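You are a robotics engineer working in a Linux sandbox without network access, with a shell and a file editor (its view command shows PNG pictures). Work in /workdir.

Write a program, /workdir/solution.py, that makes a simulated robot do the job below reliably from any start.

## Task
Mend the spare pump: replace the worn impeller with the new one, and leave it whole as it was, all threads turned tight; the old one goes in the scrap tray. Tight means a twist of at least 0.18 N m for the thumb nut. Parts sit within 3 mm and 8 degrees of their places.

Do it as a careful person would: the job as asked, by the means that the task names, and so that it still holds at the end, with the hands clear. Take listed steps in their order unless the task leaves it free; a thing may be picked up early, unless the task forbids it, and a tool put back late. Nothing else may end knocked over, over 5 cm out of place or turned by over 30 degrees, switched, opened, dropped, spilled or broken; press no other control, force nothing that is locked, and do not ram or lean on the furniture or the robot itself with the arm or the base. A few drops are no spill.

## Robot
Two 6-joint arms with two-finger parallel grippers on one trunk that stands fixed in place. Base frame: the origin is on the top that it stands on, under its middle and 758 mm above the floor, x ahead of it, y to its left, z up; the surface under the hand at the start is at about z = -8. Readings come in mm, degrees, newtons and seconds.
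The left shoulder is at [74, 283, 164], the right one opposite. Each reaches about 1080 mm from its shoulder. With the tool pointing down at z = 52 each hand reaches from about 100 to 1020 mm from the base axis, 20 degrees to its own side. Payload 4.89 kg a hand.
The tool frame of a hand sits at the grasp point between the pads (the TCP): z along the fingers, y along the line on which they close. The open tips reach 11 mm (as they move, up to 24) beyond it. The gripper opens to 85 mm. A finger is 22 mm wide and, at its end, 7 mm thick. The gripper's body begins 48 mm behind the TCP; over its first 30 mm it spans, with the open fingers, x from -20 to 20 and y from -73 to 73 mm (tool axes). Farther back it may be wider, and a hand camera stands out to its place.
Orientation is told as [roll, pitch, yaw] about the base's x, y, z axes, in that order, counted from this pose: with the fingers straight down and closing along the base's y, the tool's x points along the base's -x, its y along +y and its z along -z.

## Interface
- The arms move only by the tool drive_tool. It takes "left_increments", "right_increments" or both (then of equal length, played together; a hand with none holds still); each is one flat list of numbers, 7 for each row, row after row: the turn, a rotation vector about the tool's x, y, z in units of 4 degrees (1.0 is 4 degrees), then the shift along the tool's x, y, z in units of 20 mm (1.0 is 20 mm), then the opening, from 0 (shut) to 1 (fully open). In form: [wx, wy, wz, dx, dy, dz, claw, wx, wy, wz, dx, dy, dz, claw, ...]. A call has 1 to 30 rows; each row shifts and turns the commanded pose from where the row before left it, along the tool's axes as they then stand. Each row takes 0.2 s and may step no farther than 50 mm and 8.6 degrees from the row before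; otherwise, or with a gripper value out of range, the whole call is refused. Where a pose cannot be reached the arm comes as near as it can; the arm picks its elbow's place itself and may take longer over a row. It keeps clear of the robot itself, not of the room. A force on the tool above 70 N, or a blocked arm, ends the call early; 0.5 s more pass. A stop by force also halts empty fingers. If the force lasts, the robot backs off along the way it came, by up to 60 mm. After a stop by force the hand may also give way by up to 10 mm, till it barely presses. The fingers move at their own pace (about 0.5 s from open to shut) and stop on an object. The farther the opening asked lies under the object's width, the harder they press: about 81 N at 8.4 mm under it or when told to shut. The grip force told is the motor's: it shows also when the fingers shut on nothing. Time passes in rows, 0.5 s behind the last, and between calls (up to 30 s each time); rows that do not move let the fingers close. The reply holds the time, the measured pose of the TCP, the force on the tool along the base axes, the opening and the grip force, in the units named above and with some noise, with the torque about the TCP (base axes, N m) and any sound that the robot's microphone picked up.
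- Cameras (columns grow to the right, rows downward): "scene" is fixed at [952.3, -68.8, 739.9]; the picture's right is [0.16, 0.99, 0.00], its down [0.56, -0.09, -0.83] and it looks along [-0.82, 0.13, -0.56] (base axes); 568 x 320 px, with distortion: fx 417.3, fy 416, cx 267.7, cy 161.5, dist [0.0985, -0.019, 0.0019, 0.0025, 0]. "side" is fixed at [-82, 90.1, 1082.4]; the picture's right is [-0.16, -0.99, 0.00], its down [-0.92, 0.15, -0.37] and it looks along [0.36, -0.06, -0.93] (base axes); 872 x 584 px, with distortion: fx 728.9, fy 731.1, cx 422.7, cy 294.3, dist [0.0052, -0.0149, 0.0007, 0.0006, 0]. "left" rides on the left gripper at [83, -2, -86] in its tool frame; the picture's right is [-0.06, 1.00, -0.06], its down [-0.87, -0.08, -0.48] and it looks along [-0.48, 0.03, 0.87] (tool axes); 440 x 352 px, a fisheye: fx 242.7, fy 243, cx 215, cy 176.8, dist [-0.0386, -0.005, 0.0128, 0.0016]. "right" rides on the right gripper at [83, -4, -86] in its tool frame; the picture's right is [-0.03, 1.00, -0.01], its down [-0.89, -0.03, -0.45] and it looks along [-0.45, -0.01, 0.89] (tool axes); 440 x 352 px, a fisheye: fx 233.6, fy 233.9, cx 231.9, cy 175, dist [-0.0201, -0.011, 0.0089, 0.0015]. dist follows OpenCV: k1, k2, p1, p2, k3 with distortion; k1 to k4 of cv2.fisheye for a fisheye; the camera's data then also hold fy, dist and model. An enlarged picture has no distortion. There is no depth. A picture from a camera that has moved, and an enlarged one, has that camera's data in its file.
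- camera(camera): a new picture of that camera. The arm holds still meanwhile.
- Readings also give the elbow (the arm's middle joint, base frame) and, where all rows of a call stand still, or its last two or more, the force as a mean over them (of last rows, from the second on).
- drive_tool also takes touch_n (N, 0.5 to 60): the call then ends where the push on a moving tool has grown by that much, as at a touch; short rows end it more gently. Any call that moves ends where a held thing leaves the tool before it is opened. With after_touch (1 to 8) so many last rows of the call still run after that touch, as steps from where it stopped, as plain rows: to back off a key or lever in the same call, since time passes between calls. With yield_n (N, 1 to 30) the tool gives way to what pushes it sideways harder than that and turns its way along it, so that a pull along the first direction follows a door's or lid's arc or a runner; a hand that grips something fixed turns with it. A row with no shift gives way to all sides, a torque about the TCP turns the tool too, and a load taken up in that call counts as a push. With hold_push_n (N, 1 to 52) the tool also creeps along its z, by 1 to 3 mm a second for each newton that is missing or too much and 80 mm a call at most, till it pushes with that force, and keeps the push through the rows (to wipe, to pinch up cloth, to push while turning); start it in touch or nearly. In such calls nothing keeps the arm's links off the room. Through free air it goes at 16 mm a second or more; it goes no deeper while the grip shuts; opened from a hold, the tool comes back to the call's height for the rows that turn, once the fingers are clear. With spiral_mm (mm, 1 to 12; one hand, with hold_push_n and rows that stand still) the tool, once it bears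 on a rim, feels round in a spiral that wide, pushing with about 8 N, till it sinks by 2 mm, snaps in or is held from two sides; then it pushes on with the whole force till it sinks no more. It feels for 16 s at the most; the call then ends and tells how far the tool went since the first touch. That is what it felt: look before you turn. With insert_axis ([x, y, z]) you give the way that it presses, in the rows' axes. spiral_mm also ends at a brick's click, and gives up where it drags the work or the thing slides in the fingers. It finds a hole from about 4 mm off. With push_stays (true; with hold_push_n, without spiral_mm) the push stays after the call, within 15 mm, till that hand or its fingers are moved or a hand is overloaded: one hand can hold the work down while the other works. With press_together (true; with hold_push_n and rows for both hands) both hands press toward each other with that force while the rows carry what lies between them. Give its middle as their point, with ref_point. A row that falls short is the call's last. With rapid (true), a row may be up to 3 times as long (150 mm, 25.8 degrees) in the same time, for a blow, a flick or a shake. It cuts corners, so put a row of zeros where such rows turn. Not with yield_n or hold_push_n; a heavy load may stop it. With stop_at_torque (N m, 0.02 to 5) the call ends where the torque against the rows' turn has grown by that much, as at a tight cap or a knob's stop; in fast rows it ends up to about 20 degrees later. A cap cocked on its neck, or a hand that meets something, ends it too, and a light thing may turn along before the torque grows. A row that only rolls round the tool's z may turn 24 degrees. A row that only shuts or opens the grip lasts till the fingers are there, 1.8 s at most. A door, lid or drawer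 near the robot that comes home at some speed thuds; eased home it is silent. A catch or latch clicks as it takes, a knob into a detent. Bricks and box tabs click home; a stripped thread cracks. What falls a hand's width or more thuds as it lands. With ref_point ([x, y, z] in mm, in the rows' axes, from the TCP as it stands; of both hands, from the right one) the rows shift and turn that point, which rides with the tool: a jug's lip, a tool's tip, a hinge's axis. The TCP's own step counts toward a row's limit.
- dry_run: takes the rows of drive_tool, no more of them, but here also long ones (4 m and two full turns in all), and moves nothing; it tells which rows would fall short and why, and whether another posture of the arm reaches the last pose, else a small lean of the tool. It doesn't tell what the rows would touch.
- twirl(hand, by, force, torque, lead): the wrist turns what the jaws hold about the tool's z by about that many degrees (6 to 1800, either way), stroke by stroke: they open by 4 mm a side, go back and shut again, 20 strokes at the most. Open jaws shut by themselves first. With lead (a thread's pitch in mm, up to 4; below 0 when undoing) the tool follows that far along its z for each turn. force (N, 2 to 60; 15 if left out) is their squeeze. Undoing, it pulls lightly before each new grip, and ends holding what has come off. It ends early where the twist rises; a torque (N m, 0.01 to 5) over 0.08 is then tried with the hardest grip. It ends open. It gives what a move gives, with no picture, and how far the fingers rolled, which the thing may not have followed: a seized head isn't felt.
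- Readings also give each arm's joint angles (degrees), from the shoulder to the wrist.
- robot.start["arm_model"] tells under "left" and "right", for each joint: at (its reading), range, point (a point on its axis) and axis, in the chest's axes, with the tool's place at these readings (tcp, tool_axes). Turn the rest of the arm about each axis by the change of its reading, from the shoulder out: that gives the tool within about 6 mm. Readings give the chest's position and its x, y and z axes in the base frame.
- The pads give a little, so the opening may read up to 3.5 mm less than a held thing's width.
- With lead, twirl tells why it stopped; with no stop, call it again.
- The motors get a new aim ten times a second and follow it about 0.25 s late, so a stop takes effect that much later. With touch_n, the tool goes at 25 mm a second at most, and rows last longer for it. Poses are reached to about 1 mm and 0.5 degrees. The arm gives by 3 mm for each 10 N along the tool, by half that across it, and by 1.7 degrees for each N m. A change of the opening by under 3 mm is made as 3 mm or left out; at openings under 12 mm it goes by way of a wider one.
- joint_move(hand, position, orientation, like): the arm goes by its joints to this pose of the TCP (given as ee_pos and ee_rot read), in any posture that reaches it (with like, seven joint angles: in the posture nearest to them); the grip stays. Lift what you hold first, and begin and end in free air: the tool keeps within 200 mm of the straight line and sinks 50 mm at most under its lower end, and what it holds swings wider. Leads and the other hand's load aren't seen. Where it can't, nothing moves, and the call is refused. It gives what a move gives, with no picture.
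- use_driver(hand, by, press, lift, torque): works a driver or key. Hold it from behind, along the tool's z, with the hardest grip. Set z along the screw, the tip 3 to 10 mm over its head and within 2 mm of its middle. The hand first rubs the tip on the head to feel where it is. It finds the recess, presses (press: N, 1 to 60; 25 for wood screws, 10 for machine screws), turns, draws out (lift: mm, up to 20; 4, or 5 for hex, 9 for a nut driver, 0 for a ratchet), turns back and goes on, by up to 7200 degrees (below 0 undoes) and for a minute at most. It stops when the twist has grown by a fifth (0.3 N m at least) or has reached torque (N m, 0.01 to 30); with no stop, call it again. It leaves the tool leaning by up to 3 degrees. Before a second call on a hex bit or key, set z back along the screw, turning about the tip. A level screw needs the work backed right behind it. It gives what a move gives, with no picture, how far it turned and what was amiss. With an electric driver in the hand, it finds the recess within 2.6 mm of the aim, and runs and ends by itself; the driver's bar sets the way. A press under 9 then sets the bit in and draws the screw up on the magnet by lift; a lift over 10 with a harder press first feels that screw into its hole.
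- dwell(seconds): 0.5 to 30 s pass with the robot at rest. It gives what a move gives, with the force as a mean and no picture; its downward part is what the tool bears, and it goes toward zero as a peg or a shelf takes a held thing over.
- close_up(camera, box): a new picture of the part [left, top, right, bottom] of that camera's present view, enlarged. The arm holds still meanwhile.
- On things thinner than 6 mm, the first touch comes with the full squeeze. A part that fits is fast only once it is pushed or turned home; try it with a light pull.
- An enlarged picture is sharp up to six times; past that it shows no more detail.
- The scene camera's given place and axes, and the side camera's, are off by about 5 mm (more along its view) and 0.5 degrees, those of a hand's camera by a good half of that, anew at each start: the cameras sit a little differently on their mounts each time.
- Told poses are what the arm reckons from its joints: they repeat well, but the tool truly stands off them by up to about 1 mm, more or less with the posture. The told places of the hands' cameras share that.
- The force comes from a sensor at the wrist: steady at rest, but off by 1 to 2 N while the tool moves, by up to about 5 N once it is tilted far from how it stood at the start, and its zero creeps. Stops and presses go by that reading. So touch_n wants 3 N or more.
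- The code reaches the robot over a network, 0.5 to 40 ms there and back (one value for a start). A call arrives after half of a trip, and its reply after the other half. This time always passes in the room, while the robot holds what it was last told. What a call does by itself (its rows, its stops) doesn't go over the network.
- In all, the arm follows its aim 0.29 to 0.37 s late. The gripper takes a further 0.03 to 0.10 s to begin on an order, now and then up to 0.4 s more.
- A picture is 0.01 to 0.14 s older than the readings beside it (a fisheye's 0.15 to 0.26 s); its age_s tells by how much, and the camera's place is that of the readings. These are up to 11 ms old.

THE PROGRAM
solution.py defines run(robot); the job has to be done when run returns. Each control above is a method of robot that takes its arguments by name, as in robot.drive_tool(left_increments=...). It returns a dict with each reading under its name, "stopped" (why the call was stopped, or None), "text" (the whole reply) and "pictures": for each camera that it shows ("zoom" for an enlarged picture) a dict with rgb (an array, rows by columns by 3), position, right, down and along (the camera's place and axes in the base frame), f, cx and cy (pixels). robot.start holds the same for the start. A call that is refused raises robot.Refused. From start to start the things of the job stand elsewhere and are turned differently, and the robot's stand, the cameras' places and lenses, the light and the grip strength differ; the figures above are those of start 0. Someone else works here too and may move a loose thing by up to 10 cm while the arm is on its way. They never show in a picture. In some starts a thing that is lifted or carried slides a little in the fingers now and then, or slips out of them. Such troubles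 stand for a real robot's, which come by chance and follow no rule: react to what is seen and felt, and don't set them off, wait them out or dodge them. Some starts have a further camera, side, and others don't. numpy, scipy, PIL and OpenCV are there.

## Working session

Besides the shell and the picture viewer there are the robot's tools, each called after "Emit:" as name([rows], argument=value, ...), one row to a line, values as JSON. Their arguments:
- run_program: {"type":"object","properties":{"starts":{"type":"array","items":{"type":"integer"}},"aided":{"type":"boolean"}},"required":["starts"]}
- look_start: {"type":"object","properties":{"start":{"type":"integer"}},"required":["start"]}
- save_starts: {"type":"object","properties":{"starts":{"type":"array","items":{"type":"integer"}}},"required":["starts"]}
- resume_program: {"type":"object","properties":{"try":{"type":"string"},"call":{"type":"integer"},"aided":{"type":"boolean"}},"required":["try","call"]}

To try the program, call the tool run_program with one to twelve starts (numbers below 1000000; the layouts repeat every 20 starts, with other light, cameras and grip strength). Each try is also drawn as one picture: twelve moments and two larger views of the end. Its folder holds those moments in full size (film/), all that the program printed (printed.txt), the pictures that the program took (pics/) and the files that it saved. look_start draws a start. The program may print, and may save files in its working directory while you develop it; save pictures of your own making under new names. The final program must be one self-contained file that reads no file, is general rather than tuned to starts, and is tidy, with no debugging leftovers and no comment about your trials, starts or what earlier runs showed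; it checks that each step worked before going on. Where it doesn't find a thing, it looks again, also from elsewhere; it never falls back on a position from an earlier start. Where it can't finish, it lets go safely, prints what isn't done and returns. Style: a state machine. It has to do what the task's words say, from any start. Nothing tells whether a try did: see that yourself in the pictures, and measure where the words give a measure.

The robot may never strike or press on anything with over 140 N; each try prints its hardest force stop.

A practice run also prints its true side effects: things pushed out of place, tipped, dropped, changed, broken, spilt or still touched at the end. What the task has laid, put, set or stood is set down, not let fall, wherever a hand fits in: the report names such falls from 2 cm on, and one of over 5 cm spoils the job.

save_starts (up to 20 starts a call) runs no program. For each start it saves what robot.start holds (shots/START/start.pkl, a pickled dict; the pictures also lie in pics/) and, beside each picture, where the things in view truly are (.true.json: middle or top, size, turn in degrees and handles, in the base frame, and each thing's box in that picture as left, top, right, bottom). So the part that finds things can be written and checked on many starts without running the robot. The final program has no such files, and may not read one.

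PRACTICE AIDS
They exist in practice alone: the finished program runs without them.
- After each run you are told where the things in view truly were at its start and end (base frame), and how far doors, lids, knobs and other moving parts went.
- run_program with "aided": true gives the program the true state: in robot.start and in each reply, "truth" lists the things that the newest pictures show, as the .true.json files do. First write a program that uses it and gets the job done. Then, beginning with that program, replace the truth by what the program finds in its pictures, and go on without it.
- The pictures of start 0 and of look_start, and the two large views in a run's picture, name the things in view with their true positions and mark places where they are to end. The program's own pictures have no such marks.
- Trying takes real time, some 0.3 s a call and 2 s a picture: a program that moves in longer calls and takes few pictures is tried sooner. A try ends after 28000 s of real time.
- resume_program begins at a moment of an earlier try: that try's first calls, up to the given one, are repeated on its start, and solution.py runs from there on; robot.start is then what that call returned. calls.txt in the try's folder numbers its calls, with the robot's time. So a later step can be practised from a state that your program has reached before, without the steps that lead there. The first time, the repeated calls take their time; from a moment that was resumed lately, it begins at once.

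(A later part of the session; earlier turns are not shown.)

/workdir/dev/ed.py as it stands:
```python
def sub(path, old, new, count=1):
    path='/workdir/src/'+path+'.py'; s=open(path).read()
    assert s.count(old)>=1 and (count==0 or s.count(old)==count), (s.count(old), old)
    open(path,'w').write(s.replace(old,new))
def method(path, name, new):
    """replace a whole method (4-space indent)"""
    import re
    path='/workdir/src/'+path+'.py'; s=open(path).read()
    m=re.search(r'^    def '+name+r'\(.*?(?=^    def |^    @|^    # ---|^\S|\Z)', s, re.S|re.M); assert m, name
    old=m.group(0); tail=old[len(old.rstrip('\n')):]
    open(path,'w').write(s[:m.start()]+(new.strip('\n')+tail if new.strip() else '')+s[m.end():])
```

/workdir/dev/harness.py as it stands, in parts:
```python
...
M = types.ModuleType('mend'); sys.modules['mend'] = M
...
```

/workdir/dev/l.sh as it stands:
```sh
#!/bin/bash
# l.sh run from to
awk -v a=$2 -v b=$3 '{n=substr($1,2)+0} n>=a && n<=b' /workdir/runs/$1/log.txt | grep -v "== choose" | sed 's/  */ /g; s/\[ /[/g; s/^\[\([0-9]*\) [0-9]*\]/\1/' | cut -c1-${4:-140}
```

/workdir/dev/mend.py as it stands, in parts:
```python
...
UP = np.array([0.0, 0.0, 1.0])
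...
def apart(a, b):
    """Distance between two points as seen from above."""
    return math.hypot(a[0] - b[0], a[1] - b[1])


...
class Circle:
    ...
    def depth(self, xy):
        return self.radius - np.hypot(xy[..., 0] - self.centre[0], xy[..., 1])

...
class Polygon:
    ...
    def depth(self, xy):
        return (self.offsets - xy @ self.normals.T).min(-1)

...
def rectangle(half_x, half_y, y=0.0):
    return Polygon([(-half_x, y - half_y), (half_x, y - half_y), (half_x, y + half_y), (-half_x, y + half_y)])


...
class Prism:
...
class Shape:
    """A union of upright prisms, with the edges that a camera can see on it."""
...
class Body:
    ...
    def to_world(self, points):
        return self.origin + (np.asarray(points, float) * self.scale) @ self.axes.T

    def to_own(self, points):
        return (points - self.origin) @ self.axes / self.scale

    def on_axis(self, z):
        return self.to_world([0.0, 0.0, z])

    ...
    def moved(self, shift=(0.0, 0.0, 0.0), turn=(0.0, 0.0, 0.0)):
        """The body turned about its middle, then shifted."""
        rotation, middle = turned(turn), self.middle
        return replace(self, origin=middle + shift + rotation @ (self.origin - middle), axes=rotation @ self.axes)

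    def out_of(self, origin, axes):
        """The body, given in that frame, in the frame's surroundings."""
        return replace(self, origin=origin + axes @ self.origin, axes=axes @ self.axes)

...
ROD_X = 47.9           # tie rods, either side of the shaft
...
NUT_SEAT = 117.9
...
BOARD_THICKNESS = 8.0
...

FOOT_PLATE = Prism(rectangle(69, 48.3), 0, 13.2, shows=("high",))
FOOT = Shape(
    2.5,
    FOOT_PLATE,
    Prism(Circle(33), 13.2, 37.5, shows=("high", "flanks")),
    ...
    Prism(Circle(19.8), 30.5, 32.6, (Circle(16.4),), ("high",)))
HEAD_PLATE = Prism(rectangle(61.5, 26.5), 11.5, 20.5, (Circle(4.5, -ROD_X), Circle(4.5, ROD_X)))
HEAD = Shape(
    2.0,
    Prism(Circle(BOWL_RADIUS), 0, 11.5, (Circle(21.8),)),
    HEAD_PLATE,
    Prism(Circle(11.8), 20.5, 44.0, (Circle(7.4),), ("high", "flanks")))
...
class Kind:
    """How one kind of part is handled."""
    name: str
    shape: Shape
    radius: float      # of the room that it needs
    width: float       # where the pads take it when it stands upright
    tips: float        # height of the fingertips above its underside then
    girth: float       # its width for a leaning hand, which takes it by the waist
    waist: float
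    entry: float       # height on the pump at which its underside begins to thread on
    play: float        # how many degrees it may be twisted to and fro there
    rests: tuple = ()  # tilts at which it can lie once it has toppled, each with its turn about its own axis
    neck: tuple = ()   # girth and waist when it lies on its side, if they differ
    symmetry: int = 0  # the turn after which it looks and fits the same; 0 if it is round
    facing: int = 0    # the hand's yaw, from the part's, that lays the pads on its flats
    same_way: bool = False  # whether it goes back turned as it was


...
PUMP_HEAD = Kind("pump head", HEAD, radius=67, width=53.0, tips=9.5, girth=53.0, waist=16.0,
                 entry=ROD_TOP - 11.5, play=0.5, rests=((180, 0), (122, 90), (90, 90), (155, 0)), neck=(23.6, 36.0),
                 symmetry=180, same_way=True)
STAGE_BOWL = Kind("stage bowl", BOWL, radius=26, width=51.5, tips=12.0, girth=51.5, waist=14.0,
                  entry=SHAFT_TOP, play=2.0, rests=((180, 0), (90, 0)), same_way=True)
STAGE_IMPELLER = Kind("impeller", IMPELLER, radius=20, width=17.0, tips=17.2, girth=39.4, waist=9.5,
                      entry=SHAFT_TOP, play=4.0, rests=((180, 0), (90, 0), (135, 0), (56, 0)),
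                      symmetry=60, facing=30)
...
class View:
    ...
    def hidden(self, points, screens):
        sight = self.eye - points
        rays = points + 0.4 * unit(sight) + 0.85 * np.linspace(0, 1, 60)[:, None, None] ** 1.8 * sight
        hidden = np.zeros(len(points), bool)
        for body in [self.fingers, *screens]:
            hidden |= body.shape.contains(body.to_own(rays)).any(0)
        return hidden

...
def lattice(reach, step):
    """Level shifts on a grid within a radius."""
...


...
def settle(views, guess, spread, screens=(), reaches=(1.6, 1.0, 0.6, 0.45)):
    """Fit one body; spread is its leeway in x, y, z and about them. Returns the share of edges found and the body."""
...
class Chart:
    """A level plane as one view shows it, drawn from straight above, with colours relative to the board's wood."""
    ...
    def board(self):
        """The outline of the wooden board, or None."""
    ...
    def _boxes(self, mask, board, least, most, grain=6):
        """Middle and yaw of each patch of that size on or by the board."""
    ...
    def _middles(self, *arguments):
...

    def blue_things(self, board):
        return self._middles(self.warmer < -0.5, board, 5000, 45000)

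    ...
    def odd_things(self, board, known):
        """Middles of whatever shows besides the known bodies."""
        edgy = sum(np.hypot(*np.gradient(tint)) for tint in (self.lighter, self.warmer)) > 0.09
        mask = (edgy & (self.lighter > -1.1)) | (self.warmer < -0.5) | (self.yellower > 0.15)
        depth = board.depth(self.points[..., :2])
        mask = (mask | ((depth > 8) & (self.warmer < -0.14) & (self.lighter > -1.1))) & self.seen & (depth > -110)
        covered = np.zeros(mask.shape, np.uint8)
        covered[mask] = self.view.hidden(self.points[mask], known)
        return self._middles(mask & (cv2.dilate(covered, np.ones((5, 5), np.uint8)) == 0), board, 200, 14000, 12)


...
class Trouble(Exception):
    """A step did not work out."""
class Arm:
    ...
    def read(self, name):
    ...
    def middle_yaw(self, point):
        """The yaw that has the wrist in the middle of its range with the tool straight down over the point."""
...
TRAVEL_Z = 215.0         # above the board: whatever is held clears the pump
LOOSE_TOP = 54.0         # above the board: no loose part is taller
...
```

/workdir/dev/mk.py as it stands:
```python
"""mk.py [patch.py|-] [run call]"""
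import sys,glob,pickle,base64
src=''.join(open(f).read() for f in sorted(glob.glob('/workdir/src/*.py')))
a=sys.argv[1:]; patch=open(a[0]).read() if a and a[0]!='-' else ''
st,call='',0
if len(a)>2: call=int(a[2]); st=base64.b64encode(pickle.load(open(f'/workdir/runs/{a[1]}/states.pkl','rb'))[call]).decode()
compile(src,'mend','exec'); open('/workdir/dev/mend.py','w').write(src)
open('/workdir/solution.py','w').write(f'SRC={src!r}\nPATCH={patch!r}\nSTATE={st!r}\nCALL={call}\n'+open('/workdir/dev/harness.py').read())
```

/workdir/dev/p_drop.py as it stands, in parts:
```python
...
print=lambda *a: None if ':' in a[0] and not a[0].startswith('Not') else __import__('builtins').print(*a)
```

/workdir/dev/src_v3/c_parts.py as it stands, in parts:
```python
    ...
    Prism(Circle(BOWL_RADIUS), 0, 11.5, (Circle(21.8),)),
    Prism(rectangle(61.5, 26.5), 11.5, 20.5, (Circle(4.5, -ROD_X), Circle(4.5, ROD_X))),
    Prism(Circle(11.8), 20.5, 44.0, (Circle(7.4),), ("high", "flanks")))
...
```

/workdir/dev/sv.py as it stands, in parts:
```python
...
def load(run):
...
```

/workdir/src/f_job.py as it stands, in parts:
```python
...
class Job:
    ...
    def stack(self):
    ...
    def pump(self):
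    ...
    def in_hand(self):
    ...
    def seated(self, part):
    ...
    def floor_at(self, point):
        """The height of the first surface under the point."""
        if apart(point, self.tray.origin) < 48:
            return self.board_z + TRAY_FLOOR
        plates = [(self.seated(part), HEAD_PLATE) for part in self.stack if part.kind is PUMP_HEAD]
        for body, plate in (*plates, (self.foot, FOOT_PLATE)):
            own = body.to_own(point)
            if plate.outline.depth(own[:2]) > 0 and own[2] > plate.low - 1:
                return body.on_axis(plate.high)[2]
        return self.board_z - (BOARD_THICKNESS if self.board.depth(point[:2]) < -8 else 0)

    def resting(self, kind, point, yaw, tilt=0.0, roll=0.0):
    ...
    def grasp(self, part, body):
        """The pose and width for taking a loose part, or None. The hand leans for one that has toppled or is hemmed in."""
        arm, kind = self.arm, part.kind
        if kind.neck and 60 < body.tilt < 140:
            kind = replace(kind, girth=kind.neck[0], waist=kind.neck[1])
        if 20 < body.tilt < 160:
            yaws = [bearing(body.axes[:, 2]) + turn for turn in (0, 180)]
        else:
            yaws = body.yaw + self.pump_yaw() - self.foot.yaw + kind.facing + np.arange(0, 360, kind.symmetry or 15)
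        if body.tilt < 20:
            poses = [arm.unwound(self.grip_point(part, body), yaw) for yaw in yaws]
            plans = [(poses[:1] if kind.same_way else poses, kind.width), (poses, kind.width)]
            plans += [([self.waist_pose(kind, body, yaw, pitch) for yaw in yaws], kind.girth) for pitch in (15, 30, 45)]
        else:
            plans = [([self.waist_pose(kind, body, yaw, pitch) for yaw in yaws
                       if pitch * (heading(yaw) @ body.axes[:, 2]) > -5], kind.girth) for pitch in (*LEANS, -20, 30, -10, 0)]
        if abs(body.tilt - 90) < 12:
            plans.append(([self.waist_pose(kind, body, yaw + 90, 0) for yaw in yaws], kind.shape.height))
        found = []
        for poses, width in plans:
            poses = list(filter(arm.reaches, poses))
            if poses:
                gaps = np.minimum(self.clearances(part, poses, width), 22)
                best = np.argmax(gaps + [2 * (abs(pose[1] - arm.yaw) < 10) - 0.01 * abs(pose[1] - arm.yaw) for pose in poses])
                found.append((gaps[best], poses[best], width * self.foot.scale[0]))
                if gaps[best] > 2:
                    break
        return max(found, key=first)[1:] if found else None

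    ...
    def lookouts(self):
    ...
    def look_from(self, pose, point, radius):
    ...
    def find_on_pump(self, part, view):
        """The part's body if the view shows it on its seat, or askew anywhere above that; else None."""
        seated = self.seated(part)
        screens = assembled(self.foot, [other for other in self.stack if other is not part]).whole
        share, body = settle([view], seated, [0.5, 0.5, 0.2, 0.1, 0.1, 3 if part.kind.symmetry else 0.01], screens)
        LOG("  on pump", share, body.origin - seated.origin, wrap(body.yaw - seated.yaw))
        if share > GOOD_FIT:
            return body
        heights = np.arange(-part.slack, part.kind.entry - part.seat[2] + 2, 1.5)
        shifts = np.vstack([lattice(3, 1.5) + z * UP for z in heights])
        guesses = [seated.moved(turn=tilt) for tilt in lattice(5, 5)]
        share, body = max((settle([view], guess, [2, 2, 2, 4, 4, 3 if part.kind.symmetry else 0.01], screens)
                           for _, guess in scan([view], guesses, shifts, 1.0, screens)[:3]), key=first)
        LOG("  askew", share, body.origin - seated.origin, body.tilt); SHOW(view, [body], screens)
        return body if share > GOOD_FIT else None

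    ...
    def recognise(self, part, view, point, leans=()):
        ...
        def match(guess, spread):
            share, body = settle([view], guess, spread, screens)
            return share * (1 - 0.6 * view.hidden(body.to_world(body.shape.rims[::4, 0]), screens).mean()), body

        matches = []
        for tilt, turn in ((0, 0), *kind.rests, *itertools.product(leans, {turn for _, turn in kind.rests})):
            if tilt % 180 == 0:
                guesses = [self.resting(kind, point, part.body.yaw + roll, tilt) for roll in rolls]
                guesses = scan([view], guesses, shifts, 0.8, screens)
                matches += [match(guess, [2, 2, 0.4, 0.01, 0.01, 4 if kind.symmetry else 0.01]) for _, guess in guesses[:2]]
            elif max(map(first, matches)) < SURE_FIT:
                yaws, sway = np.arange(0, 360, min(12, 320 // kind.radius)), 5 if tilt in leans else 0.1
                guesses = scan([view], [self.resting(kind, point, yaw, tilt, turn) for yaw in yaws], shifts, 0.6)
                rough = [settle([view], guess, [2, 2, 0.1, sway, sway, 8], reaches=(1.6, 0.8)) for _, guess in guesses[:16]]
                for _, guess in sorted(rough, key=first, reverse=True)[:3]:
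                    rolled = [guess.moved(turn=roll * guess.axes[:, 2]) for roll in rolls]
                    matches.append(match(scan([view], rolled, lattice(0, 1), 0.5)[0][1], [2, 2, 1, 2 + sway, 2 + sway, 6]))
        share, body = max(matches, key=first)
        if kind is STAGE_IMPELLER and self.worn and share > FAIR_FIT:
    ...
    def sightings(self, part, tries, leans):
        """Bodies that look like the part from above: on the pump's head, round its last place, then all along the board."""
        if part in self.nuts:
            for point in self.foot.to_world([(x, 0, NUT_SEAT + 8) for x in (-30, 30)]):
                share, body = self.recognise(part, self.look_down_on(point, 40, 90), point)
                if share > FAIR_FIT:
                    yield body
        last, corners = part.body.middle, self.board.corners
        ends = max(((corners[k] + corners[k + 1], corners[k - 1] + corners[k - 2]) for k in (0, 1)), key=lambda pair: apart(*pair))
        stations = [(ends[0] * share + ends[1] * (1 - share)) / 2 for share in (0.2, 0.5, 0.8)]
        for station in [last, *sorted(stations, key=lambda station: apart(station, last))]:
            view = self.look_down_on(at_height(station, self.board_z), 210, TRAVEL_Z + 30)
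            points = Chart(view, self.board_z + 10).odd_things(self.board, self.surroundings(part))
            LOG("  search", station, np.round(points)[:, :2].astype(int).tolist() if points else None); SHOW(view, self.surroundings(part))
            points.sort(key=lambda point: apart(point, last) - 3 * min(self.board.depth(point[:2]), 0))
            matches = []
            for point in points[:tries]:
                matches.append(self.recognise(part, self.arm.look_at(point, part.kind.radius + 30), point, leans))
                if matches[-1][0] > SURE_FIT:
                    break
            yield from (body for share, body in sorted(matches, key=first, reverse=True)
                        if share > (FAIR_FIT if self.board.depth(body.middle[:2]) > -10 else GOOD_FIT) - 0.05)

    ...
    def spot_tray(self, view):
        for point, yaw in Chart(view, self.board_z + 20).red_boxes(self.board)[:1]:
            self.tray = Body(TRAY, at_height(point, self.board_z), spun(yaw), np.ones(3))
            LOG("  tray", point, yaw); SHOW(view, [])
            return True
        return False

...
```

View /workdir/pics/v.png

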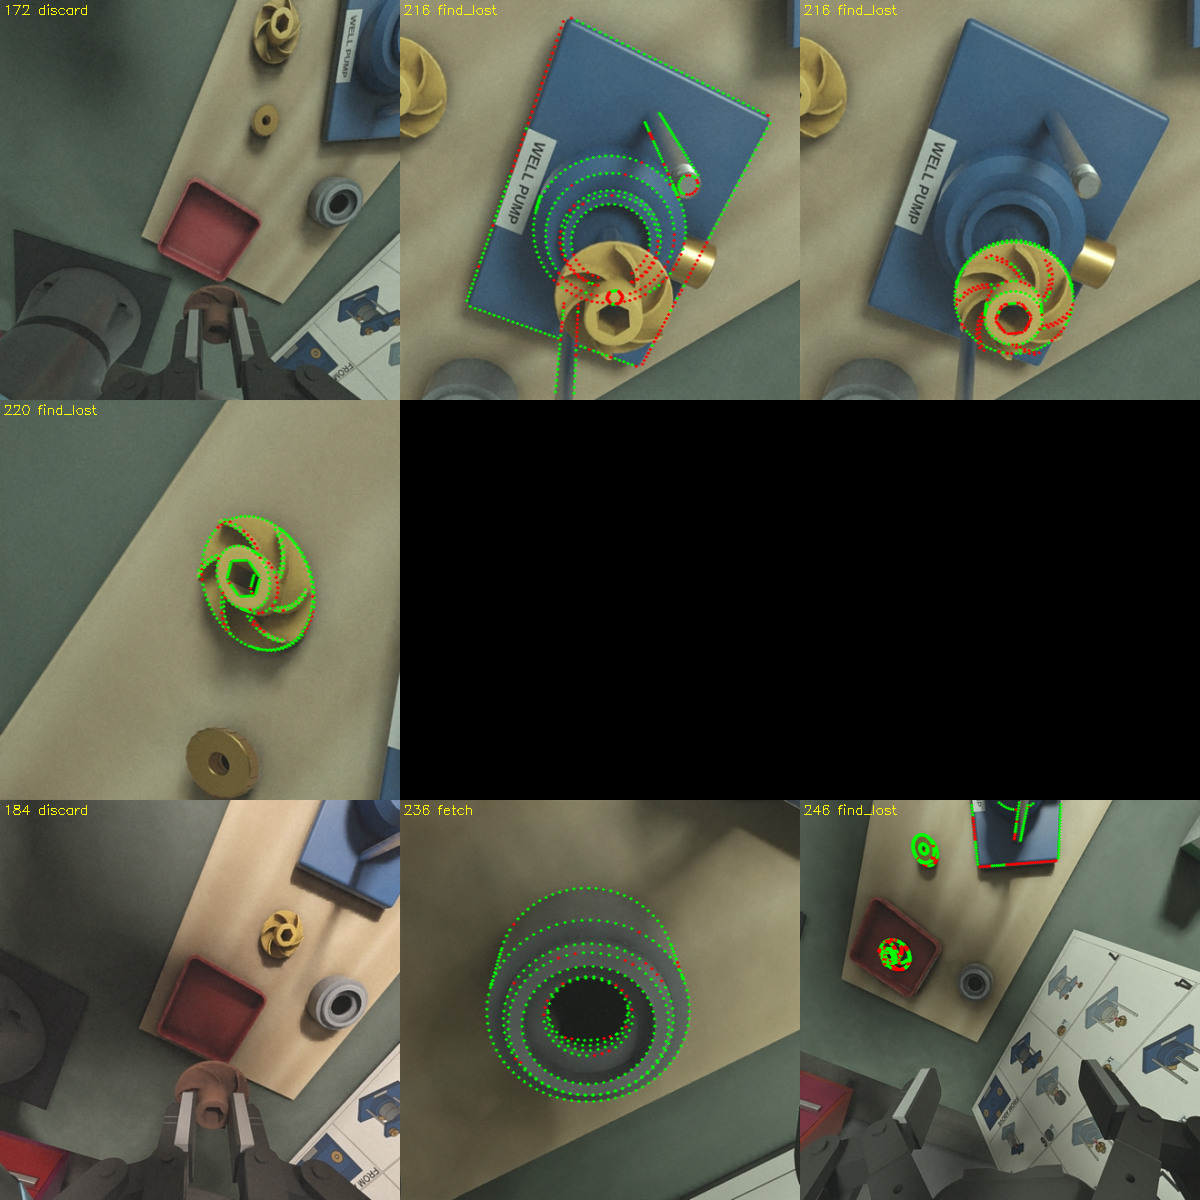

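```bash
cd /workdir && bash dev/l.sh 029_start69 377 545 110 | grep -v "recognise 0.[0-4]\|pump 4\|on pump\|askew\|== recover\|== find_lost"; python3 dev/tl.py 029_start69 "pump head" 4 8 377 545
```

```text
377 DROP pump head [337. -111. 187.] off pump 84
377 TROUBLE the left hand did not get to [318. -28. 221.]: the held thing left the tool
383 search [336.84 -110.54 28.59] [[396, -231], [549, -373], [550, -251], [512, -120]]
384 recognise 0.74 [379.43 -220.95 28.57] -166.37 180.00 []
387 recognise 0.63 [380.42 -220.61 28.68] 12.15 180.00 [(155, 53), (155, 54)]
387 == fetch pump head
390 recognise 0.65 [380.58 -220.61 28.73] -167.65 180.00 [(155, 52)]
393 grip [0.36 -0.21 0.72] [-0.47 -1.56 -1.79] 0.62 53.20
393 == set_aside pump head
397 in hand 0.39 [-0.91 -0.29 -0.66] 97.40 -0.34 slid 0.42 [-5.38 -0.12 5.04] 96.98 w 0.62
399 put [343.68 247.12 5.99] -2.15 97.41 [-67.5 49.1 0. ]
400 == fetch pump head
403 recognise 0.62 [334.79 284.06 32.97] -50.91 99.74 []
406 TROUBLE the fingers met something on their way to the pump head
414 search [334.79 284.06 32.97] [[317, 306]]
415 recognise 0.93 [315.34 311.99 28.63] 111.39 180.00 []
418 recognise 0.80 [315.24 311.78 28.89] 111.69 180.00 []
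418 == fetch pump head
421 recognise 0.81 [315.07 311.58 28.89] -68.28 180.00 []
424 grip [-0.24 -0.58 -0.25] [1.27 -0.45 0.62] 0.62 53.30
424 == set_aside pump head
427 in hand 0.83 [0.1 0.37 0.24] 98.32 0.07 slid 0.81 [-0.12 0.4 0.42] 98.41 w 0.62
429 put [343.68 247.12 5.99] 0.26 98.23 [-67.7 49.1 0.2]
430 == fetch pump head
435 search [343.57 246.62 69.31] [[310, 331], [538, -140], [509, -33]]
436 recognise 0.87 [313.41 319.84 28.59] -67.45 180.00 []
439 recognise 0.83 [313.74 320.11 28.85] -67.64 180.00 []
442 grip [0.24 -0.04 0.7 ] [2.24 -0.82 0.1 ] 0.62 52.80
442 == set_aside pump head
445 in hand 0.82 [0.2 -0.2 0.25] 98.36 -0.21 slid 0.83 [0.08 -0.26 0.34] 98.42 w 0.62
447 put [343.68 247.12 5.99] -0.03 97.76 [-67.6 49.4 0. ]
448 == fetch pump head
451 recognise 0.60 [330.23 265.73 32.9 ] 85.78 97.68 []
455 grip [-0.19 -0.55 2.98] [1.38 0.48 0.93] -24.53 42.90
455 TROUBLE the fingers did not close on the pump head
462 search [330.23 265.73 32.9 ] [[302, 336]]
463 recognise 0.87 [303.22 334. 28.65] -68.14 180.00 []
466 recognise 0.82 [303.34 333.89 28.59] -67.53 180.00 []
466 == fetch pump head
469 recognise 0.83 [303.15 333.85 28.7 ] 112.07 180.00 []
472 grip [0.35 -0.07 -0.45] [2.42 -0.22 -0.02] 0.62 53.50
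472 == set_aside pump head
475 in hand 0.85 [0.27 -0.14 0.34] 98.14 0.05 slid 0.85 [0.2 -0.13 0.4 ] 98.19 w 0.62
477 put [343.68 247.12 5.99] -0.19 98.14 [-67.6 49. 0.1]
478 == fetch pump head
481 recognise 0.65 [323.78 280.3 33.03] 98.27 97.71 []
484 TROUBLE the fingers met something on their way to the pump head
492 search [323.78 280.3 33.03] [[309, 312]]
493 recognise 0.93 [306.76 317.42 28.59] -66.72 180.00 []
496 recognise 0.80 [306.89 317.19 28.64] -67.15 180.00 []
496 == fetch pump head
499 recognise 0.82 [306.83 317.29 28.82] 113.10 180.00 []
502 grip [-0.31 0.16 0.33] [1.21 -0.4 -0.22] 0.62 52.90
502 == set_aside pump head
506 in hand 0.83 [0.04 0.23 0.1 ] 98.25 0.07 slid 0.84 [-0.07 0.26 0.16] 98.31 w 0.62
508 put [343.68 247.12 5.99] 0.44 98.54 [-67.7 48.9 -0.1]
509 == fetch pump head
512 recognise 0.54 [329.11 239.38 32.74] 94.37 98.10 []
516 grip [-0.2 -0.97 -1.15] [0.17 0.39 0.98] -24.53 43.60
516 TROUBLE the fingers did not close on the pump head
523 search [329.11 239.38 32.74] [[304, 345], [337, 262]]
525 recognise 0.83 [307.23 334.47 28.66] -67.58 180.00 []
528 recognise 0.81 [307.37 334.02 28.77] -67.23 180.00 []
528 == fetch pump head
531 recognise 0.82 [307.2 334.06 28.8 ] 112.80 180.00 []
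534 grip [-0.26 -0.7 0.35] [1.82 -0.94 0.49] 0.62 52.30
534 == set_aside pump head
537 in hand 0.76 [2.25 0.59 2.04] 98.70 -0.44 slid 0.82 [2.17 0.48 1.93] 99.04 w 0.62
539 put [343.68 247.12 5.99] 0.71 98.90 [-67.4 48.9 0.1]
540 == give_up pump head
541 == retreat pump head
394 set_aside 342,247,219 t95 y117 | 396 set_aside 343,247,126 t95 y117 | 398 set_aside 343,248,82 t95 y111 | 399 set_aside 343,248,70 t95 y113 | 400 set_aside 317,314,29 t180 y112 | 425 set_aside 344,247,213 t98 y-67 | 426 set_aside 344,248,123 t98 y-69 | 428 set_aside 344,247,79 t98 y-67 | 429 set_aside 344,247,69 t98 y-68 | 430 set_aside 314,320,29 t180 y-68 | 443 set_aside 343,248,214 t98 y111 | 444 set_aside 343,248,122 t98 y112 | 446 set_aside 344,247,79 t98 y111 | 448 set_aside 315,319,29 t180 y112 | 454 fetch 309,326,31 t158 y111 | 457 recover 303,334,29 t180 y112 | 478 set_aside 316,315,29 t180 y-68 | 484 fetch 313,315,31 t163 y-68 | 486 recover 307,317,29 t180 y-67 | 509 set_aside 310,327,29 t180 y113 | 515 fetch 310,330,31 t167 y112
```

```bash
cd /workdir && cp -r src dev/src_v4 && python3 - <<'E'
import sys; sys.path.insert(0,'dev')
from ed import *
sub('d_vision2','''    def blue_things(self, board):''','''    def _besides(self, mask, known):
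        """The mask without what the known bodies cover."""
        covered = np.zeros(mask.shape, np.uint8)
        covered[mask & self.seen] = self.view.hidden(self.points[mask & self.seen], known)
        return mask & (cv2.dilate(covered, np.ones((5, 5), np.uint8)) == 0)

    def blue_things(self, board):''')
method('d_vision2','red_boxes','''
    def red_boxes(self, board, known):
        red = (self.redder > 0.12) & (self.redder > self.yellower + 0.2)
        return self._boxes(self._besides(red, known), board, 4500, 16000, 14)
''')
sub('d_vision2','''        mask = (mask | ((depth > 8) & (self.warmer < -0.14) & (self.lighter > -1.1))) & self.seen & (depth > -110)
        covered = np.zeros(mask.shape, np.uint8)
        covered[mask] = self.view.hidden(self.points[mask], known)
        return self._middles(mask & (cv2.dilate(covered, np.ones((5, 5), np.uint8)) == 0), board, 200, 14000, 12)
''','''        mask = (mask | ((depth > 8) & (self.warmer < -0.14) & (self.lighter > -1.1))) & (depth > -110)
        return self._middles(self._besides(mask, known), board, 200, 14000, 12)
''')
sub('f_job','red_boxes(self.board)','red_boxes(self.board, self.in_hand())')
sub('f_job','''        plates = [(self.seated(part), HEAD_PLATE) for part in self.stack if part.kind is PUMP_HEAD]
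        for body, plate in (*plates, (self.foot, FOOT_PLATE)):
            own = body.to_own(point)
            if plate.outline.depth(own[:2]) > 0 and own[2] > plate.low - 1:
                return body.on_axis(plate.high)[2]
        return self.board_z - (BOARD_THICKNESS if self.board.depth(point[:2]) < -8 else 0)
''','''        floors = [self.board_z - (BOARD_THICKNESS if self.board.depth(point[:2]) < -8 else 0)]
        for body in self.pump.whole:
            own = body.to_own(point)
            floors += [body.on_axis(prism.high)[2] for prism in body.shape.prisms
                       if prism.outline.depth(own[:2]) > 0 and own[2] > prism.low - 1]
        return max(floors)
''')
sub('c_parts','''FOOT_PLATE = Prism(rectangle(69, 48.3), 0, 13.2, shows=("high",))
FOOT = Shape(
    2.5,
    FOOT_PLATE,''','''FOOT = Shape(
    2.5,
    Prism(rectangle(69, 48.3), 0, 13.2, shows=("high",)),''')
sub('c_parts','''HEAD_PLATE = Prism(rectangle(61.5, 26.5), 11.5, 20.5, (Circle(4.5, -ROD_X), Circle(4.5, ROD_X)))
''','')
sub('c_parts','''    HEAD_PLATE,''','''    Prism(rectangle(61.5, 26.5), 11.5, 20.5, (Circle(4.5, -ROD_X), Circle(4.5, ROD_X))),''')
sub('c_parts','''    neck: tuple = ()   # girth and waist when it lies on its side, if they differ
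''','')
sub('c_parts',''' neck=(23.6, 36.0),
                 symmetry=180, same_way=True)
''','''
                 symmetry=180, same_way=True)
HEAD_BY_PIPE = replace(PUMP_HEAD, girth=23.6, waist=36.0)              # when it lies on its side
HEAD_BY_SKIRT = replace(PUMP_HEAD, girth=51.5, waist=-5.0, facing=90)  # when it lies upside down
''')
sub('f_job','''        if kind.neck and 60 < body.tilt < 140:
            kind = replace(kind, girth=kind.neck[0], waist=kind.neck[1])
''','''        if kind is PUMP_HEAD:
            kind = HEAD_BY_PIPE if 60 < body.tilt < 140 else HEAD_BY_SKIRT if body.tilt >= 160 else kind
''')
sub('f_job','''        guesses = [seated.moved(turn=tilt) for tilt in lattice(5, 5)]
''','''        guesses = [seated.moved(turn=tilt + spin * UP) for tilt in lattice(5, 5)
                   for spin in (range(-30, 30, 6) if part.kind.symmetry else [0])]
''')
sub('f_job','''            share, body = settle([view], guess, spread, screens)
            return share * (1''','''            share, body = settle([view], guess, spread, screens)
            if any(other.shape is body.shape and np.linalg.norm(other.middle - body.middle) < 9 for other in screens):
                return 0.0, body
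            return share * (1''')
sub('f_job','''                matches += [match(guess, [2, 2, 0.4, 0.01, 0.01, 4 if kind.symmetry else 0.01]) for _, guess in guesses[:2]]
''','''                spread = [2, 2, 3 if point[2] > self.board_z + LOOSE_TOP else 0.4, 0.01, 0.01, 4 if kind.symmetry else 0.01]
                matches += [match(guess, spread) for _, guess in guesses[:2]]
''')
sub('f_job','''            for point in self.foot.to_world([(x, 0, NUT_SEAT + 8) for x in (-30, 30)]):
''','''            perches = [self.seated(other).top for other in self.stack[len(self.parts) - 3:]]
            for point in (*perches, *self.foot.to_world([(x, 0, NUT_SEAT + 8) for x in (-30, 30)])):
''')
E
python3 dev/mk.py dev/p_drop.py; cat dev/sv.py; grep -n "tray \[" runs/029*/log.txt | head -3; ls runs/029_start47 | head -20
```

```text
"""sv.py run cols size call[:k]...   shows saved views"""
import sys,pickle
sys.path.insert(0,'/workdir/dev')
import mend
from mend import *
from sheet import sheet
np.set_printoptions(precision=2,suppress=True,linewidth=200)
def draw(view,bodies,screens=(),size=400,marks=True):
    k=size/view.rgb.shape[1]
    im=cv2.resize(view.rgb[...,::-1].copy(),None,fx=k,fy=k,interpolation=cv2.INTER_CUBIC if k>1 else cv2.INTER_AREA)
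    for b in bodies if marks else ():
        p,px,n=view.visible_edges(b,[*bodies,*screens])
        if not len(p): continue
        sp=max(2.5,.45*view.pixels_per_mm(b.middle)); o,c=view.nearest_edges(px,n,sp)
        for q,oo,cc in zip(px,o,c): cv2.circle(im,(int(((q[0]+.5)*k-.5)*16),int(((q[1]+.5)*k-.5)*16)),14,(0,255,0) if cc>.3 and abs(oo)<.7*sp else (0,0,255),-1,cv2.LINE_AA,4)
    return im
def load(run):
    out=[]
    for n,st,d,b,s in pickle.load(open(f'/workdir/runs/{run}/views.pkl','rb')):
        v=View.__new__(View); v.__dict__.update(d); v._grains={}
        if isinstance(v.rgb,bytes): v.rgb=cv2.imdecode(np.frombuffer(v.rgb,np.uint8),1)
        v.shade=cv2.GaussianBlur(np.log(v.rgb.astype(np.float32)+25),(0,0),0.9)
        out.append((n,st,v,b,s))
    return out
def state(run,call): return pickle.loads(pickle.load(open(f'/workdir/runs/{run}/states.pkl','rb'))[call])[0]
if __name__=='__main__':
    ims=[]; cols,size=int(sys.argv[1]),int(sys.argv[2])
    for a in sys.argv[3:]:
        if 'start' in a: V=load(a); continue
        for n,st,v,b,s in V:
            if n==int(a.rstrip('n')):
                im=draw(v,b,s,size,not a.endswith('n')); cv2.putText(im,f'{n} {st}',(3,14),0,.45,(0,255,255)); ims.append(im)
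    sheet('/workdir/pics/v.png',ims,cols)
runs/029_start31/log.txt:3:[3 9]   tray [ 183.82 -235.26   20.  ] 81.87
runs/029_start31/log.txt:84:[172 436]   tray [ 180.46 -261.1    26.29] 86.01
runs/029_start31/log.txt:98:[192 485]   tray [ 182.7  -236.95   26.29] 81.25
calls.txt
film
film.png
log.txt
pics
printed.txt
solution.py
states.pkl
truth.pkl
views.pkl
```

```bash
cd /workdir && cat > /tmp/t3.py <<'E'
import sys,time,glob,os; sys.path.insert(0,'/workdir/dev')
from sv import *
mend.LOG=lambda *a:None; mend.SHOW=lambda *a:None
for d in sorted(glob.glob('/workdir/runs/029*')):
    run=os.path.basename(d); S=pickle.load(open(d+'/states.pkl','rb')); out=[]
    for n,s,v,b,sc in load(run):
        if s in('discard','survey') and not b:
            k=max(c for c in S if c<=n) if s=='discard' else min(c for c in S if c>n); job=pickle.loads(S[k])[0]
            held=[job.held.out_of(v.fingers.origin,v.fingers.axes)] if job.held and n-k<4 else []
            r=Chart(v,(job.board_z if s=='discard' else 0)+20).red_boxes(job.board,held)
            out.append((n,len(held),[(*p[:2].round().astype(int).tolist(),round(y)) for p,y in r]))
    print(run[4:],out)
E
python3 /tmp/t3.py
```

```text
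start31 [(3, 0, [(184, -235, 82)]), (172, 1, [(183, -236, 82)]), (192, 1, [(183, -237, 81)]), (200, 0, [(182, -237, 81)])]
start47 [(3, 0, [(204, -310, 6)]), (161, 1, [(204, -314, 5)]), (183, 1, [(204, -313, 5)]), (191, 0, [(203, -314, 5)])]
start61 [(3, 0, [(206, -240, 83)]), (203, 1, [(207, -237, 82)]), (211, 0, [(208, -238, 82)])]
start62 [(3, 0, [(232, -267, 85)]), (173, 1, [(232, -271, 85)]), (199, 1, [(232, -271, 85)]), (207, 0, [(232, -271, 85)])]
start63 [(3, 0, [(190, -230, 81)]), (174, 1, [(190, -235, 81)]), (182, 0, [(190, -235, 81)])]
start64 [(3, 0, [(273, -170, 90)]), (203, 1, [(277, -164, 90)]), (211, 0, [(277, -164, 90)])]
start66 [(3, 0, [(240, -355, 76)]), (157, 1, [(238, -366, 76)]), (189, 1, [(238, -366, 77)]), (197, 0, [(238, -367, 76)])]
start69 [(3, 0, [(289, -260, 3)]), (184, 1, [(289, -261, 4)]), (258, 1, [(289, -261, 4)]), (266, 0, [(289, -261, 4)])]
start72 [(3, 0, [(284, -290, 90)]), (171, 1, [(285, -285, 90)]), (179, 0, [(286, -285, 90)])]
start74 [(3, 0, [(294, -306, 15)]), (161, 1, [(293, -308, 15)]), (187, 1, [(293, -307, 15)]), (195, 0, [(293, -307, 15)])]
start75 [(3, 0, [(201, -343, 79)]), (148, 1, [(198, -346, 78)]), (156, 0, [(198, -344, 78)])]
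start78 [(3, 0, [(263, -152, 74)]), (144, 1, [(268, -153, 75)]), (152, 0, [(268, -153, 75)])]
```

```bash
cd /workdir && python3 - <<'E'
import sys; sys.path.insert(0,'dev')
from ed import *
method('f_job','find_tray','''
    def find_tray(self):
        """Look at the scrap tray from over it, and once more if it has moved."""
        for _ in range(2):
            last = self.tray.origin
            view = self.look_from((last + TRAVEL_Z * UP, self.arm.middle_yaw(last)), last, 170)
            if not self.spot_tray(view) and not any(map(self.spot_tray, self.lookouts())):
                raise Trouble("the scrap tray is not to be found")
            if apart(self.tray.origin, last) < 12:
                return
''')
E
cat dev/mk.py; grep -n "== recover\|== find_lost" runs/029_start69/log.txt | sed -n 7,12p;  grep -n "== find_lost" runs/029_start{47,66,31,72,74}/log.txt | cut -c1-80 | head -30; python3 dev/mk.py - runs/029_start69 379
```

```text
"""mk.py [patch.py|-] [run call]"""
import sys,glob,pickle,base64
src=''.join(open(f).read() for f in sorted(glob.glob('/workdir/src/*.py')))
a=sys.argv[1:]; patch=open(a[0]).read() if a and a[0]!='-' else ''
st,call='',0
if len(a)>2: call=int(a[2]); st=base64.b64encode(pickle.load(open(f'/workdir/runs/{a[1]}/states.pkl','rb'))[call]).decode()
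compile(src,'mend','exec'); open('/workdir/dev/mend.py','w').write(src)
open('/workdir/solution.py','w').write(f'SRC={src!r}\nPATCH={patch!r}\nSTATE={st!r}\nCALL={call}\n'+open('/workdir/dev/harness.py').read())
112:[207 542] == find_lost impeller
135:[228 605] == recover impeller
136:[230 607] == find_lost impeller
189:[296 814] == recover stage bowl
190:[298 816] == find_lost stage bowl
238:[377 1003] == recover pump head
runs/029_start47/log.txt:81:[167 444] == find_lost impeller
runs/029_start47/log.txt:113:[206 538] == find_lost impeller
runs/029_start47/log.txt:164:[288 734] == find_lost stage bowl
runs/029_start47/log.txt:240:[438 1070] == find_lost thumb nut
runs/029_start66/log.txt:57:[133 386] == find_lost stage bowl
runs/029_start66/log.txt:79:[165 448] == find_lost impeller
runs/029_start66/log.txt:165:[322 827] == find_lost thumb nut
runs/029_start31/log.txt:29:[79 210] == find_lost thumb nut
runs/029_start31/log.txt:114:[214 528] == find_lost impeller
runs/029_start72/log.txt:21:[53 139] == find_lost thumb nut
runs/029_start72/log.txt:126:[242 590] == find_lost stage bowl
runs/029_start72/log.txt:163:[302 710] == find_lost thumb nut
runs/029_start74/log.txt:80:[167 454] == find_lost impeller
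runs/029_start74/log.txt:163:[302 767] == find_lost thumb nutTraceback (most recent call last):
  File "/workdir/dev/mk.py", line 6, in <module>
    if len(a)>2: call=int(a[2]); st=base64.b64encode(pickle.load(open(f'/workdir/runs/{a[1]}/states.pkl','rb'))[call]).decode()
                                                                 ~~~~^^^^^^^^^^^^^^^^^^^^^^^^^^^^^^^^^^^^^^^^^
FileNotFoundError: [Errno 2] No such file or directory: '/workdir/runs/runs/029_start69/states.pkl'
```

```bash
cd /workdir && python3 dev/mk.py - 029_start69 379; cat dev/harness.py
```

```text
import sys, types, pickle, base64, time, traceback
import numpy as np, cv2
np.set_printoptions(precision=2, suppress=True, linewidth=200)
M = types.ModuleType('mend'); sys.modules['mend'] = M
exec(compile(SRC, 'mend', 'exec'), M.__dict__)
TRUTH = {}
class Counted:
    def __init__(s, robot, n): s.__dict__.update(robot=robot, n=n, t=0)
    def __getattr__(s, k):
        f = getattr(s.robot, k)
        if k in ('start', 'Refused'): return f
        def g(**kw):
            s.n += 1; r = f(**kw); s.t = r.get('time_s', s.t)
            if r.get('truth'): TRUTH[s.n] = [{k: v for k, v in t.items() if k in ('name', 'centre', 'yaw', 'tilt')} for t in r['truth']]
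            extra = {k: v for k, v in r.items() if not k.startswith(('left_', 'right_', 'chest', 'head pan', 'left joints', 'right joints', 'stopped')) and k not in ('text', 'pictures', 'truth', 'time_s', 'stopped')}
            if r.get('stopped') and 'as was asked' not in r['stopped'] and 'amount asked' not in r['stopped']: M.LOG('      !!', r['stopped'])
            extra.pop('stops so far', 0)
            if extra and k not in ('camera', 'close_up', 'dry_run'): M.LOG('      !', str(extra)[:300])
            return r
        return g
def run(robot):
    R = Counted(robot, CALL); out = open('log.txt', 'w'); views = []
    def LOG(*a): print(f'[{R.n} {R.t:.0f}]', *[f'{x:.2f}' if isinstance(x, float) else x.replace('stopped in ', '').replace(' (left hand)', '').replace('the force on the tool changed by as much as was asked', 'touch').replace('the torque grew by the amount asked', 'torque').split('; the commanded')[0] if isinstance(x, str) else x for x in a], file=out, flush=True)
    def SHOW(view, bodies, screens=()):
        views.append((R.n, state.__name__, {k: cv2.imencode('.png', v)[1].tobytes() if k == 'rgb' else v for k, v in view.__dict__.items() if k not in ('shade', '_grains')}, bodies, list(screens)))
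    M.LOG, M.SHOW = LOG, SHOW
    exec(PATCH, M.__dict__)
    if STATE:
        job, name = pickle.loads(base64.b64decode(STATE))
        for a in (job.arm, job.other_arm):
            a.robot = R
            if 'left_ee_pos' in robot.start: a.reply = robot.start
        state = getattr(job, name)
    else:
        job = M.Job(R); state = job.clear_way
    states = {}
    try:
        while state:
            for a in (job.arm, job.other_arm): a.robot = None
            keep = job.arm.first_view.shade; job.arm.first_view.shade = None
            states[R.n] = pickle.dumps((job, state.__name__))
            job.arm.first_view.shade = keep
            for a in (job.arm, job.other_arm): a.robot = R
            LOG('==', state.__name__, job.part.kind.name if job.part else '')
            state = job.step(state) if hasattr(job, 'step') else state()
        print('END ok', R.n)
    except Exception as e:
        LOG(traceback.format_exc()); print('END', R.n, repr(e))
    pickle.dump(states, open('states.pkl', 'wb')); pickle.dump(views, open('views.pkl', 'wb')); pickle.dump(TRUTH, open('truth.pkl', 'wb'))
```

Emit:
resume_program(try="029_start69", call=379, aided=true)

```text
start 69: the program ran to its end; ended at 1674 s after 233 calls; force stops 0; side effects: none; picture: runs/030_start69/film.png
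truly, at the start (base frame, mm): spare pump foot middle [319.0, -28.0, 73.0], turned -78.0 degrees; impeller middle [252.0, 221.0, 19.0], turned -84.0 degrees; stage bowl middle [319.0, -28.0, 67.0], turned -78.0 degrees; stage bowl middle [319.0, -28.0, 95.0], turned -78.0 degrees; pump head middle [319.0, -28.0, 128.0], turned -78.0 degrees; thumb nut middle [308.0, 21.0, 135.0], turned -78.0 degrees; thumb nut middle [329.0, -77.0, 135.0], turned -78.0 degrees; scrap top [288.0, -260.0, 10.0], turned 94.0 degrees; spare pump leaflet middle [618.0, -238.0, 127.0], turned -85.0 degrees; pump parts board middle [318.0, 49.0, 2.0], turned -86.0 degrees
truly, at the end (base frame, mm): spare pump foot middle [319.0, -28.0, 73.0], turned -77.0 degrees; impeller middle [319.0, -28.0, 64.0], turned -73.0 degrees; stage bowl middle [319.0, -28.0, 67.0], turned -84.0 degrees; stage bowl middle [319.0, -28.0, 94.0], turned -92.0 degrees; pump head middle [318.0, -27.0, 128.0], turned 102.0 degrees; thumb nut middle [308.0, 21.0, 135.0], turned -141.0 degrees; thumb nut middle [329.0, -77.0, 135.0], turned -179.0 degrees; worn impeller middle [289.0, -261.0, 23.0], turned -151.0 degrees; scrap top [289.0, -261.0, 10.0], turned 94.0 degrees; pump parts board middle [319.0, 48.0, 2.0], turned -86.0 degrees
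END ok 612
```

```bash
cd /workdir && bash dev/l.sh 030_start69 377 470 110 | grep -v "recognise 0.[0-4]\|pump 4\|on pump\|askew\|== recover\|== find_lost"; python3 dev/tl.py 030_start69 "pump head" 4 8 377 470;  python3 dev/mk.py - 029_start47 438
```

```text
383 search [336.84 -110.54 28.59] [[396, -230], [549, -373], [549, -251], [512, -122]]
384 recognise 0.71 [378.94 -221.05 28.52] -166.39 180.00 []
390 recognise 0.64 [380.56 -220.65 28.7 ] 12.08 180.00 [(155, 52)]
390 == fetch pump head
393 recognise 0.65 [380.78 -220.63 28.68] -167.76 180.00 [(155, 52)]
396 grip [0.26 1.11 0.07] [0. -0.93 -1.46] 0.62 53.80
396 == set_aside pump head
399 in hand 0.45 [-1.24 0.43 -0.93] 97.65 -0.23 slid 0.44 [-8.24 0.7 7.18] 98.09 w 0.62
401 put [343.68 247.12 5.99] -2.29 97.65 [-67.6 49. -0.4]
402 == fetch pump head
407 search [344.08 247.79 67.06] [[305, 336], [515, -119], [539, -141], [509, -34]]
408 recognise 0.96 [313.75 324.03 31.65] -67.68 156.29 []
411 recognise 0.89 [313.86 324.13 32.15] -67.66 155.66 []
414 grip [-0.44 0.21 0.29] [1.29 -1.19 0.02] 0.62 53.00
414 == set_aside pump head
417 in hand 0.85 [0.05 0.21 0.23] 132.83 0.03 slid 0.83 [0.05 0.17 0.35] 132.65 w 0.62
419 put [343.68 247.12 5.99] 1.06 132.83 [67.3 -33. 0.1]
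420 == fetch pump head
423 recognise 0.84 [353.26 271.48 31.43] 67.63 156.05 []
427 grip [-0.31 -0.71 0.15] [1.3 -1.51 -0.96] 0.62 53.10
427 == set_aside pump head
430 in hand 0.87 [0.36 -0.13 0.37] 73.90 -0.56 slid 0.87 [0.72 -0.11 0.08] 73.86 w 0.62
432 put [343.68 247.12 5.99] 0.24 73.91 [-68.1 49. -0.5]
433 == fetch pump head
436 recognise 0.95 [348.47 215.56 28.5 ] 101.26 0.00 []
440 grip [0.03 0.04 -0.23] [1.09 -1.05 0.16] 0.62 53.30
445 in hand 0.90 [0.14 -0.36 -0.13] 0.14 -0.04 slid 0.90 [0.05 -0.37 -0.1 ] 0.31 w 0.62
448 lowered row 16: touch -0.20 [-0.2 0. -1.9] [0.01, -0.04, 0.01]
449 pressed -0.20 [-1.86 0.77 15.09] [0.1, 0.15, 0.05]
451 == fetch thumb nut
454 recognise 0.83 [359.18 120.99 14.36] -57.97 0.00 []
457 grip [0.42 0.01 -0.08] [1.33 -0.74 -0.53] -0.87 53.70
457 == start_thread thumb nut
459 pump 5 0.80 [0.29 0.42 -0.09] -0.41
462 in hand 0.88 [-0.32 0.63 -0.17] 0.03 -0.00 slid 0.81 [0.31 0.63 -0.97] 0.05 w -0.87
464 nut touch 8.66
465 first None 7.56
466 pull 7.10 7.66
468 == run_down thumb nut
470 pump 6 0.78 [0.23 0.02 0.07] -0.54
380 find_lost 378,-221,29 t177 y-168 | 397 set_aside 345,247,217 t95 y118 | 398 set_aside 344,247,126 t95 y117 | 400 set_aside 344,249,82 t95 y115 | 401 set_aside 344,249,70 t95 y114 | 402 set_aside 314,324,31 t156 y112 | 415 set_aside 343,247,207 t133 y67 | 416 set_aside 344,248,106 t133 y67 | 418 set_aside 343,247,61 t133 y67 | 419 set_aside 344,246,52 t133 y67 | 420 set_aside 354,271,32 t156 y67 | 428 set_aside 345,246,216 t74 y113 | 429 set_aside 343,248,125 t74 y113 | 431 set_aside 343,246,80 t74 y113 | 432 set_aside 343,247,71 t74 y114 | 433 set_aside 349,216,29 t0 y101 | 441 fit_on 317,-28,210 t1 y102 | 443 fit_on 319,-27,215 t0 y103 | 444 fit_on 318,-29,174 t0 y102 | 446 fit_on 319,-28,157 t0 y102 | 447 fit_on 319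,-28,141 t0 y102 | 448 fit_on 319,-28,128 t0 y102
```

Emit:
resume_program(try="029_start47", call=438, aided=true)

```text
start 47: the program ran to its end; ended at 1496 s after 214 calls; force stops 0; side effects: wp worn was dropped, not set down; picture: runs/031_start47/film.png
truly, at the start (base frame, mm): spare pump foot middle [276.0, -142.0, 68.0], turned -95.0 degrees; impeller middle [273.0, 144.0, 17.0], turned -77.0 degrees; stage bowl middle [275.0, -142.0, 62.0], turned -95.0 degrees; stage bowl middle [275.0, -142.0, 89.0], turned -95.0 degrees; pump head middle [275.0, -142.0, 121.0], turned -95.0 degrees; thumb nut middle [279.0, -92.0, 129.0], turned -83.0 degrees; thumb nut middle [271.0, -192.0, 127.0], turned -95.0 degrees; scrap top [203.0, -313.0, 8.0], turned -175.0 degrees; spare pump leaflet middle [512.0, -241.0, 124.0], turned -97.0 degrees; pump parts board middle [260.0, -21.0, 0.0], turned -93.0 degrees
truly, at the end (base frame, mm): spare pump foot middle [276.0, -143.0, 68.0], turned -94.0 degrees; impeller middle [276.0, -144.0, 59.0], turned -153.0 degrees; stage bowl middle [275.0, -144.0, 62.0], turned -95.0 degrees; stage bowl middle [275.0, -144.0, 89.0], turned -94.0 degrees; pump head middle [275.0, -144.0, 121.0], turned -94.0 degrees; thumb nut middle [279.0, -93.0, 128.0], turned -71.0 degrees; thumb nut middle [272.0, -193.0, 128.0], turned 18.0 degrees; worn impeller middle [203.0, -314.0, 20.0], turned -99.0 degrees; scrap top [203.0, -313.0, 8.0], turned -175.0 degrees; pump parts board middle [261.0, -21.0, 0.0], turned -93.0 degrees
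start_thread: the thumb nut has slid in the fingers
END ok 652
```

```bash
cd /workdir && bash dev/l.sh 031_start47 438 490 130 | grep -v "recognise 0.[0-4]\|pump 6\|on pump\|askew\|== recover\|== find_lost"; python3 - <<'E'
s=open('/workdir/dev/harness.py').read()
s=s.replace("""        state = getattr(job, name)
""","""        state = getattr(job, name)
        K = {k.name: k for k in (M.THUMB_NUT, M.PUMP_HEAD, M.STAGE_BOWL, M.STAGE_IMPELLER)}
        for p in [*job.parts, job.spare, *job.loose]:
            p.kind = K[p.kind.name]
            if p.body: p.body.shape = p.kind.shape
""")
open('/workdir/dev/harness.py','w').write(s)
E
python3 dev/mk.py - 029_start69 379
```

```text
446 recognise 0.69 [275.87 -146.42 149.48] -146.02 0.00 [(180, 64)]
456 search [276.49 -143.33 25.24] [[433, -383], [445, -234], [465, -97], [435, -104]]
462 search [253.05 -232.17] [[433, -376], [443, -227], [252, -226], [68, -459], [435, -102], [468, -99], [45, -422]]
470 search [260.53 -18.1 ] [[431, -393], [443, -242], [435, -105]]
475 search [268. 195.97] [[430, -235]]
478 recognise 0.72 [276.36 -146.16 149.02] -146.02 0.00 [(180, 68)]
480 recognise 0.52 [276.82 -145.83 147.47] -146.02 0.00 [(45, 42), (45, 46), (90, 42), (180, 39)]
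480 == fetch thumb nut
484 recognise 0.70 [276.18 -146.35 149.76] -146.02 0.00 [(180, 60)]
488 recognise 0.51 [268.29 -198.51 149.29] -94.93 88.20 [(45, 36), (45, 38)]
```

Emit:
resume_program(try="029_start69", call=379, aided=true)

```text
start 69: the program ran to its end; ended at 1604 s after 168 calls; force stops 0; side effects: none; picture: runs/032_start69/film.png
truly, at the start (base frame, mm): spare pump foot middle [319.0, -28.0, 73.0], turned -78.0 degrees; impeller middle [252.0, 221.0, 19.0], turned -84.0 degrees; stage bowl middle [319.0, -28.0, 67.0], turned -78.0 degrees; stage bowl middle [319.0, -28.0, 95.0], turned -78.0 degrees; pump head middle [319.0, -28.0, 128.0], turned -78.0 degrees; thumb nut middle [308.0, 21.0, 135.0], turned -78.0 degrees; thumb nut middle [329.0, -77.0, 135.0], turned -78.0 degrees; scrap top [288.0, -260.0, 10.0], turned 94.0 degrees; spare pump leaflet middle [618.0, -238.0, 127.0], turned -85.0 degrees; pump parts board middle [318.0, 49.0, 2.0], turned -86.0 degrees
truly, at the end (base frame, mm): spare pump foot middle [319.0, -28.0, 73.0], turned -78.0 degrees; stage bowl middle [319.0, -28.0, 67.0], turned -85.0 degrees; impeller middle [319.0, -28.0, 91.0], turned -76.0 degrees; stage bowl middle [319.0, -29.0, 95.0], turned -92.0 degrees; pump head middle [345.0, 250.0, 29.0], turned -165.0 degrees; thumb nut middle [284.0, 87.0, 14.0], turned -64.0 degrees; thumb nut middle [359.0, 121.0, 14.0], turned -87.0 degrees; worn impeller middle [288.0, -261.0, 23.0], turned -151.0 degrees; scrap top [289.0, -260.0, 10.0], turned 94.0 degrees; pump parts board middle [318.0, 49.0, 2.0], turned -86.0 degrees
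fetch: the fingers met something on their way to the pump head
fetch: the fingers met something on their way to the pump head
fetch: the fingers met something on their way to the pump head
fetch: the fingers met something on their way to the pump head
fetch: the fingers met something on their way to the pump head
fetch: the fingers met something on their way to the pump head
fetch: the fingers met something on their way to the pump head
fetch: the fingers met something on their way to the pump head
fetch: the fingers met something on their way to the pump head
Not done: the pump is not whole; the thumb nuts are not tight
END ok 547
```

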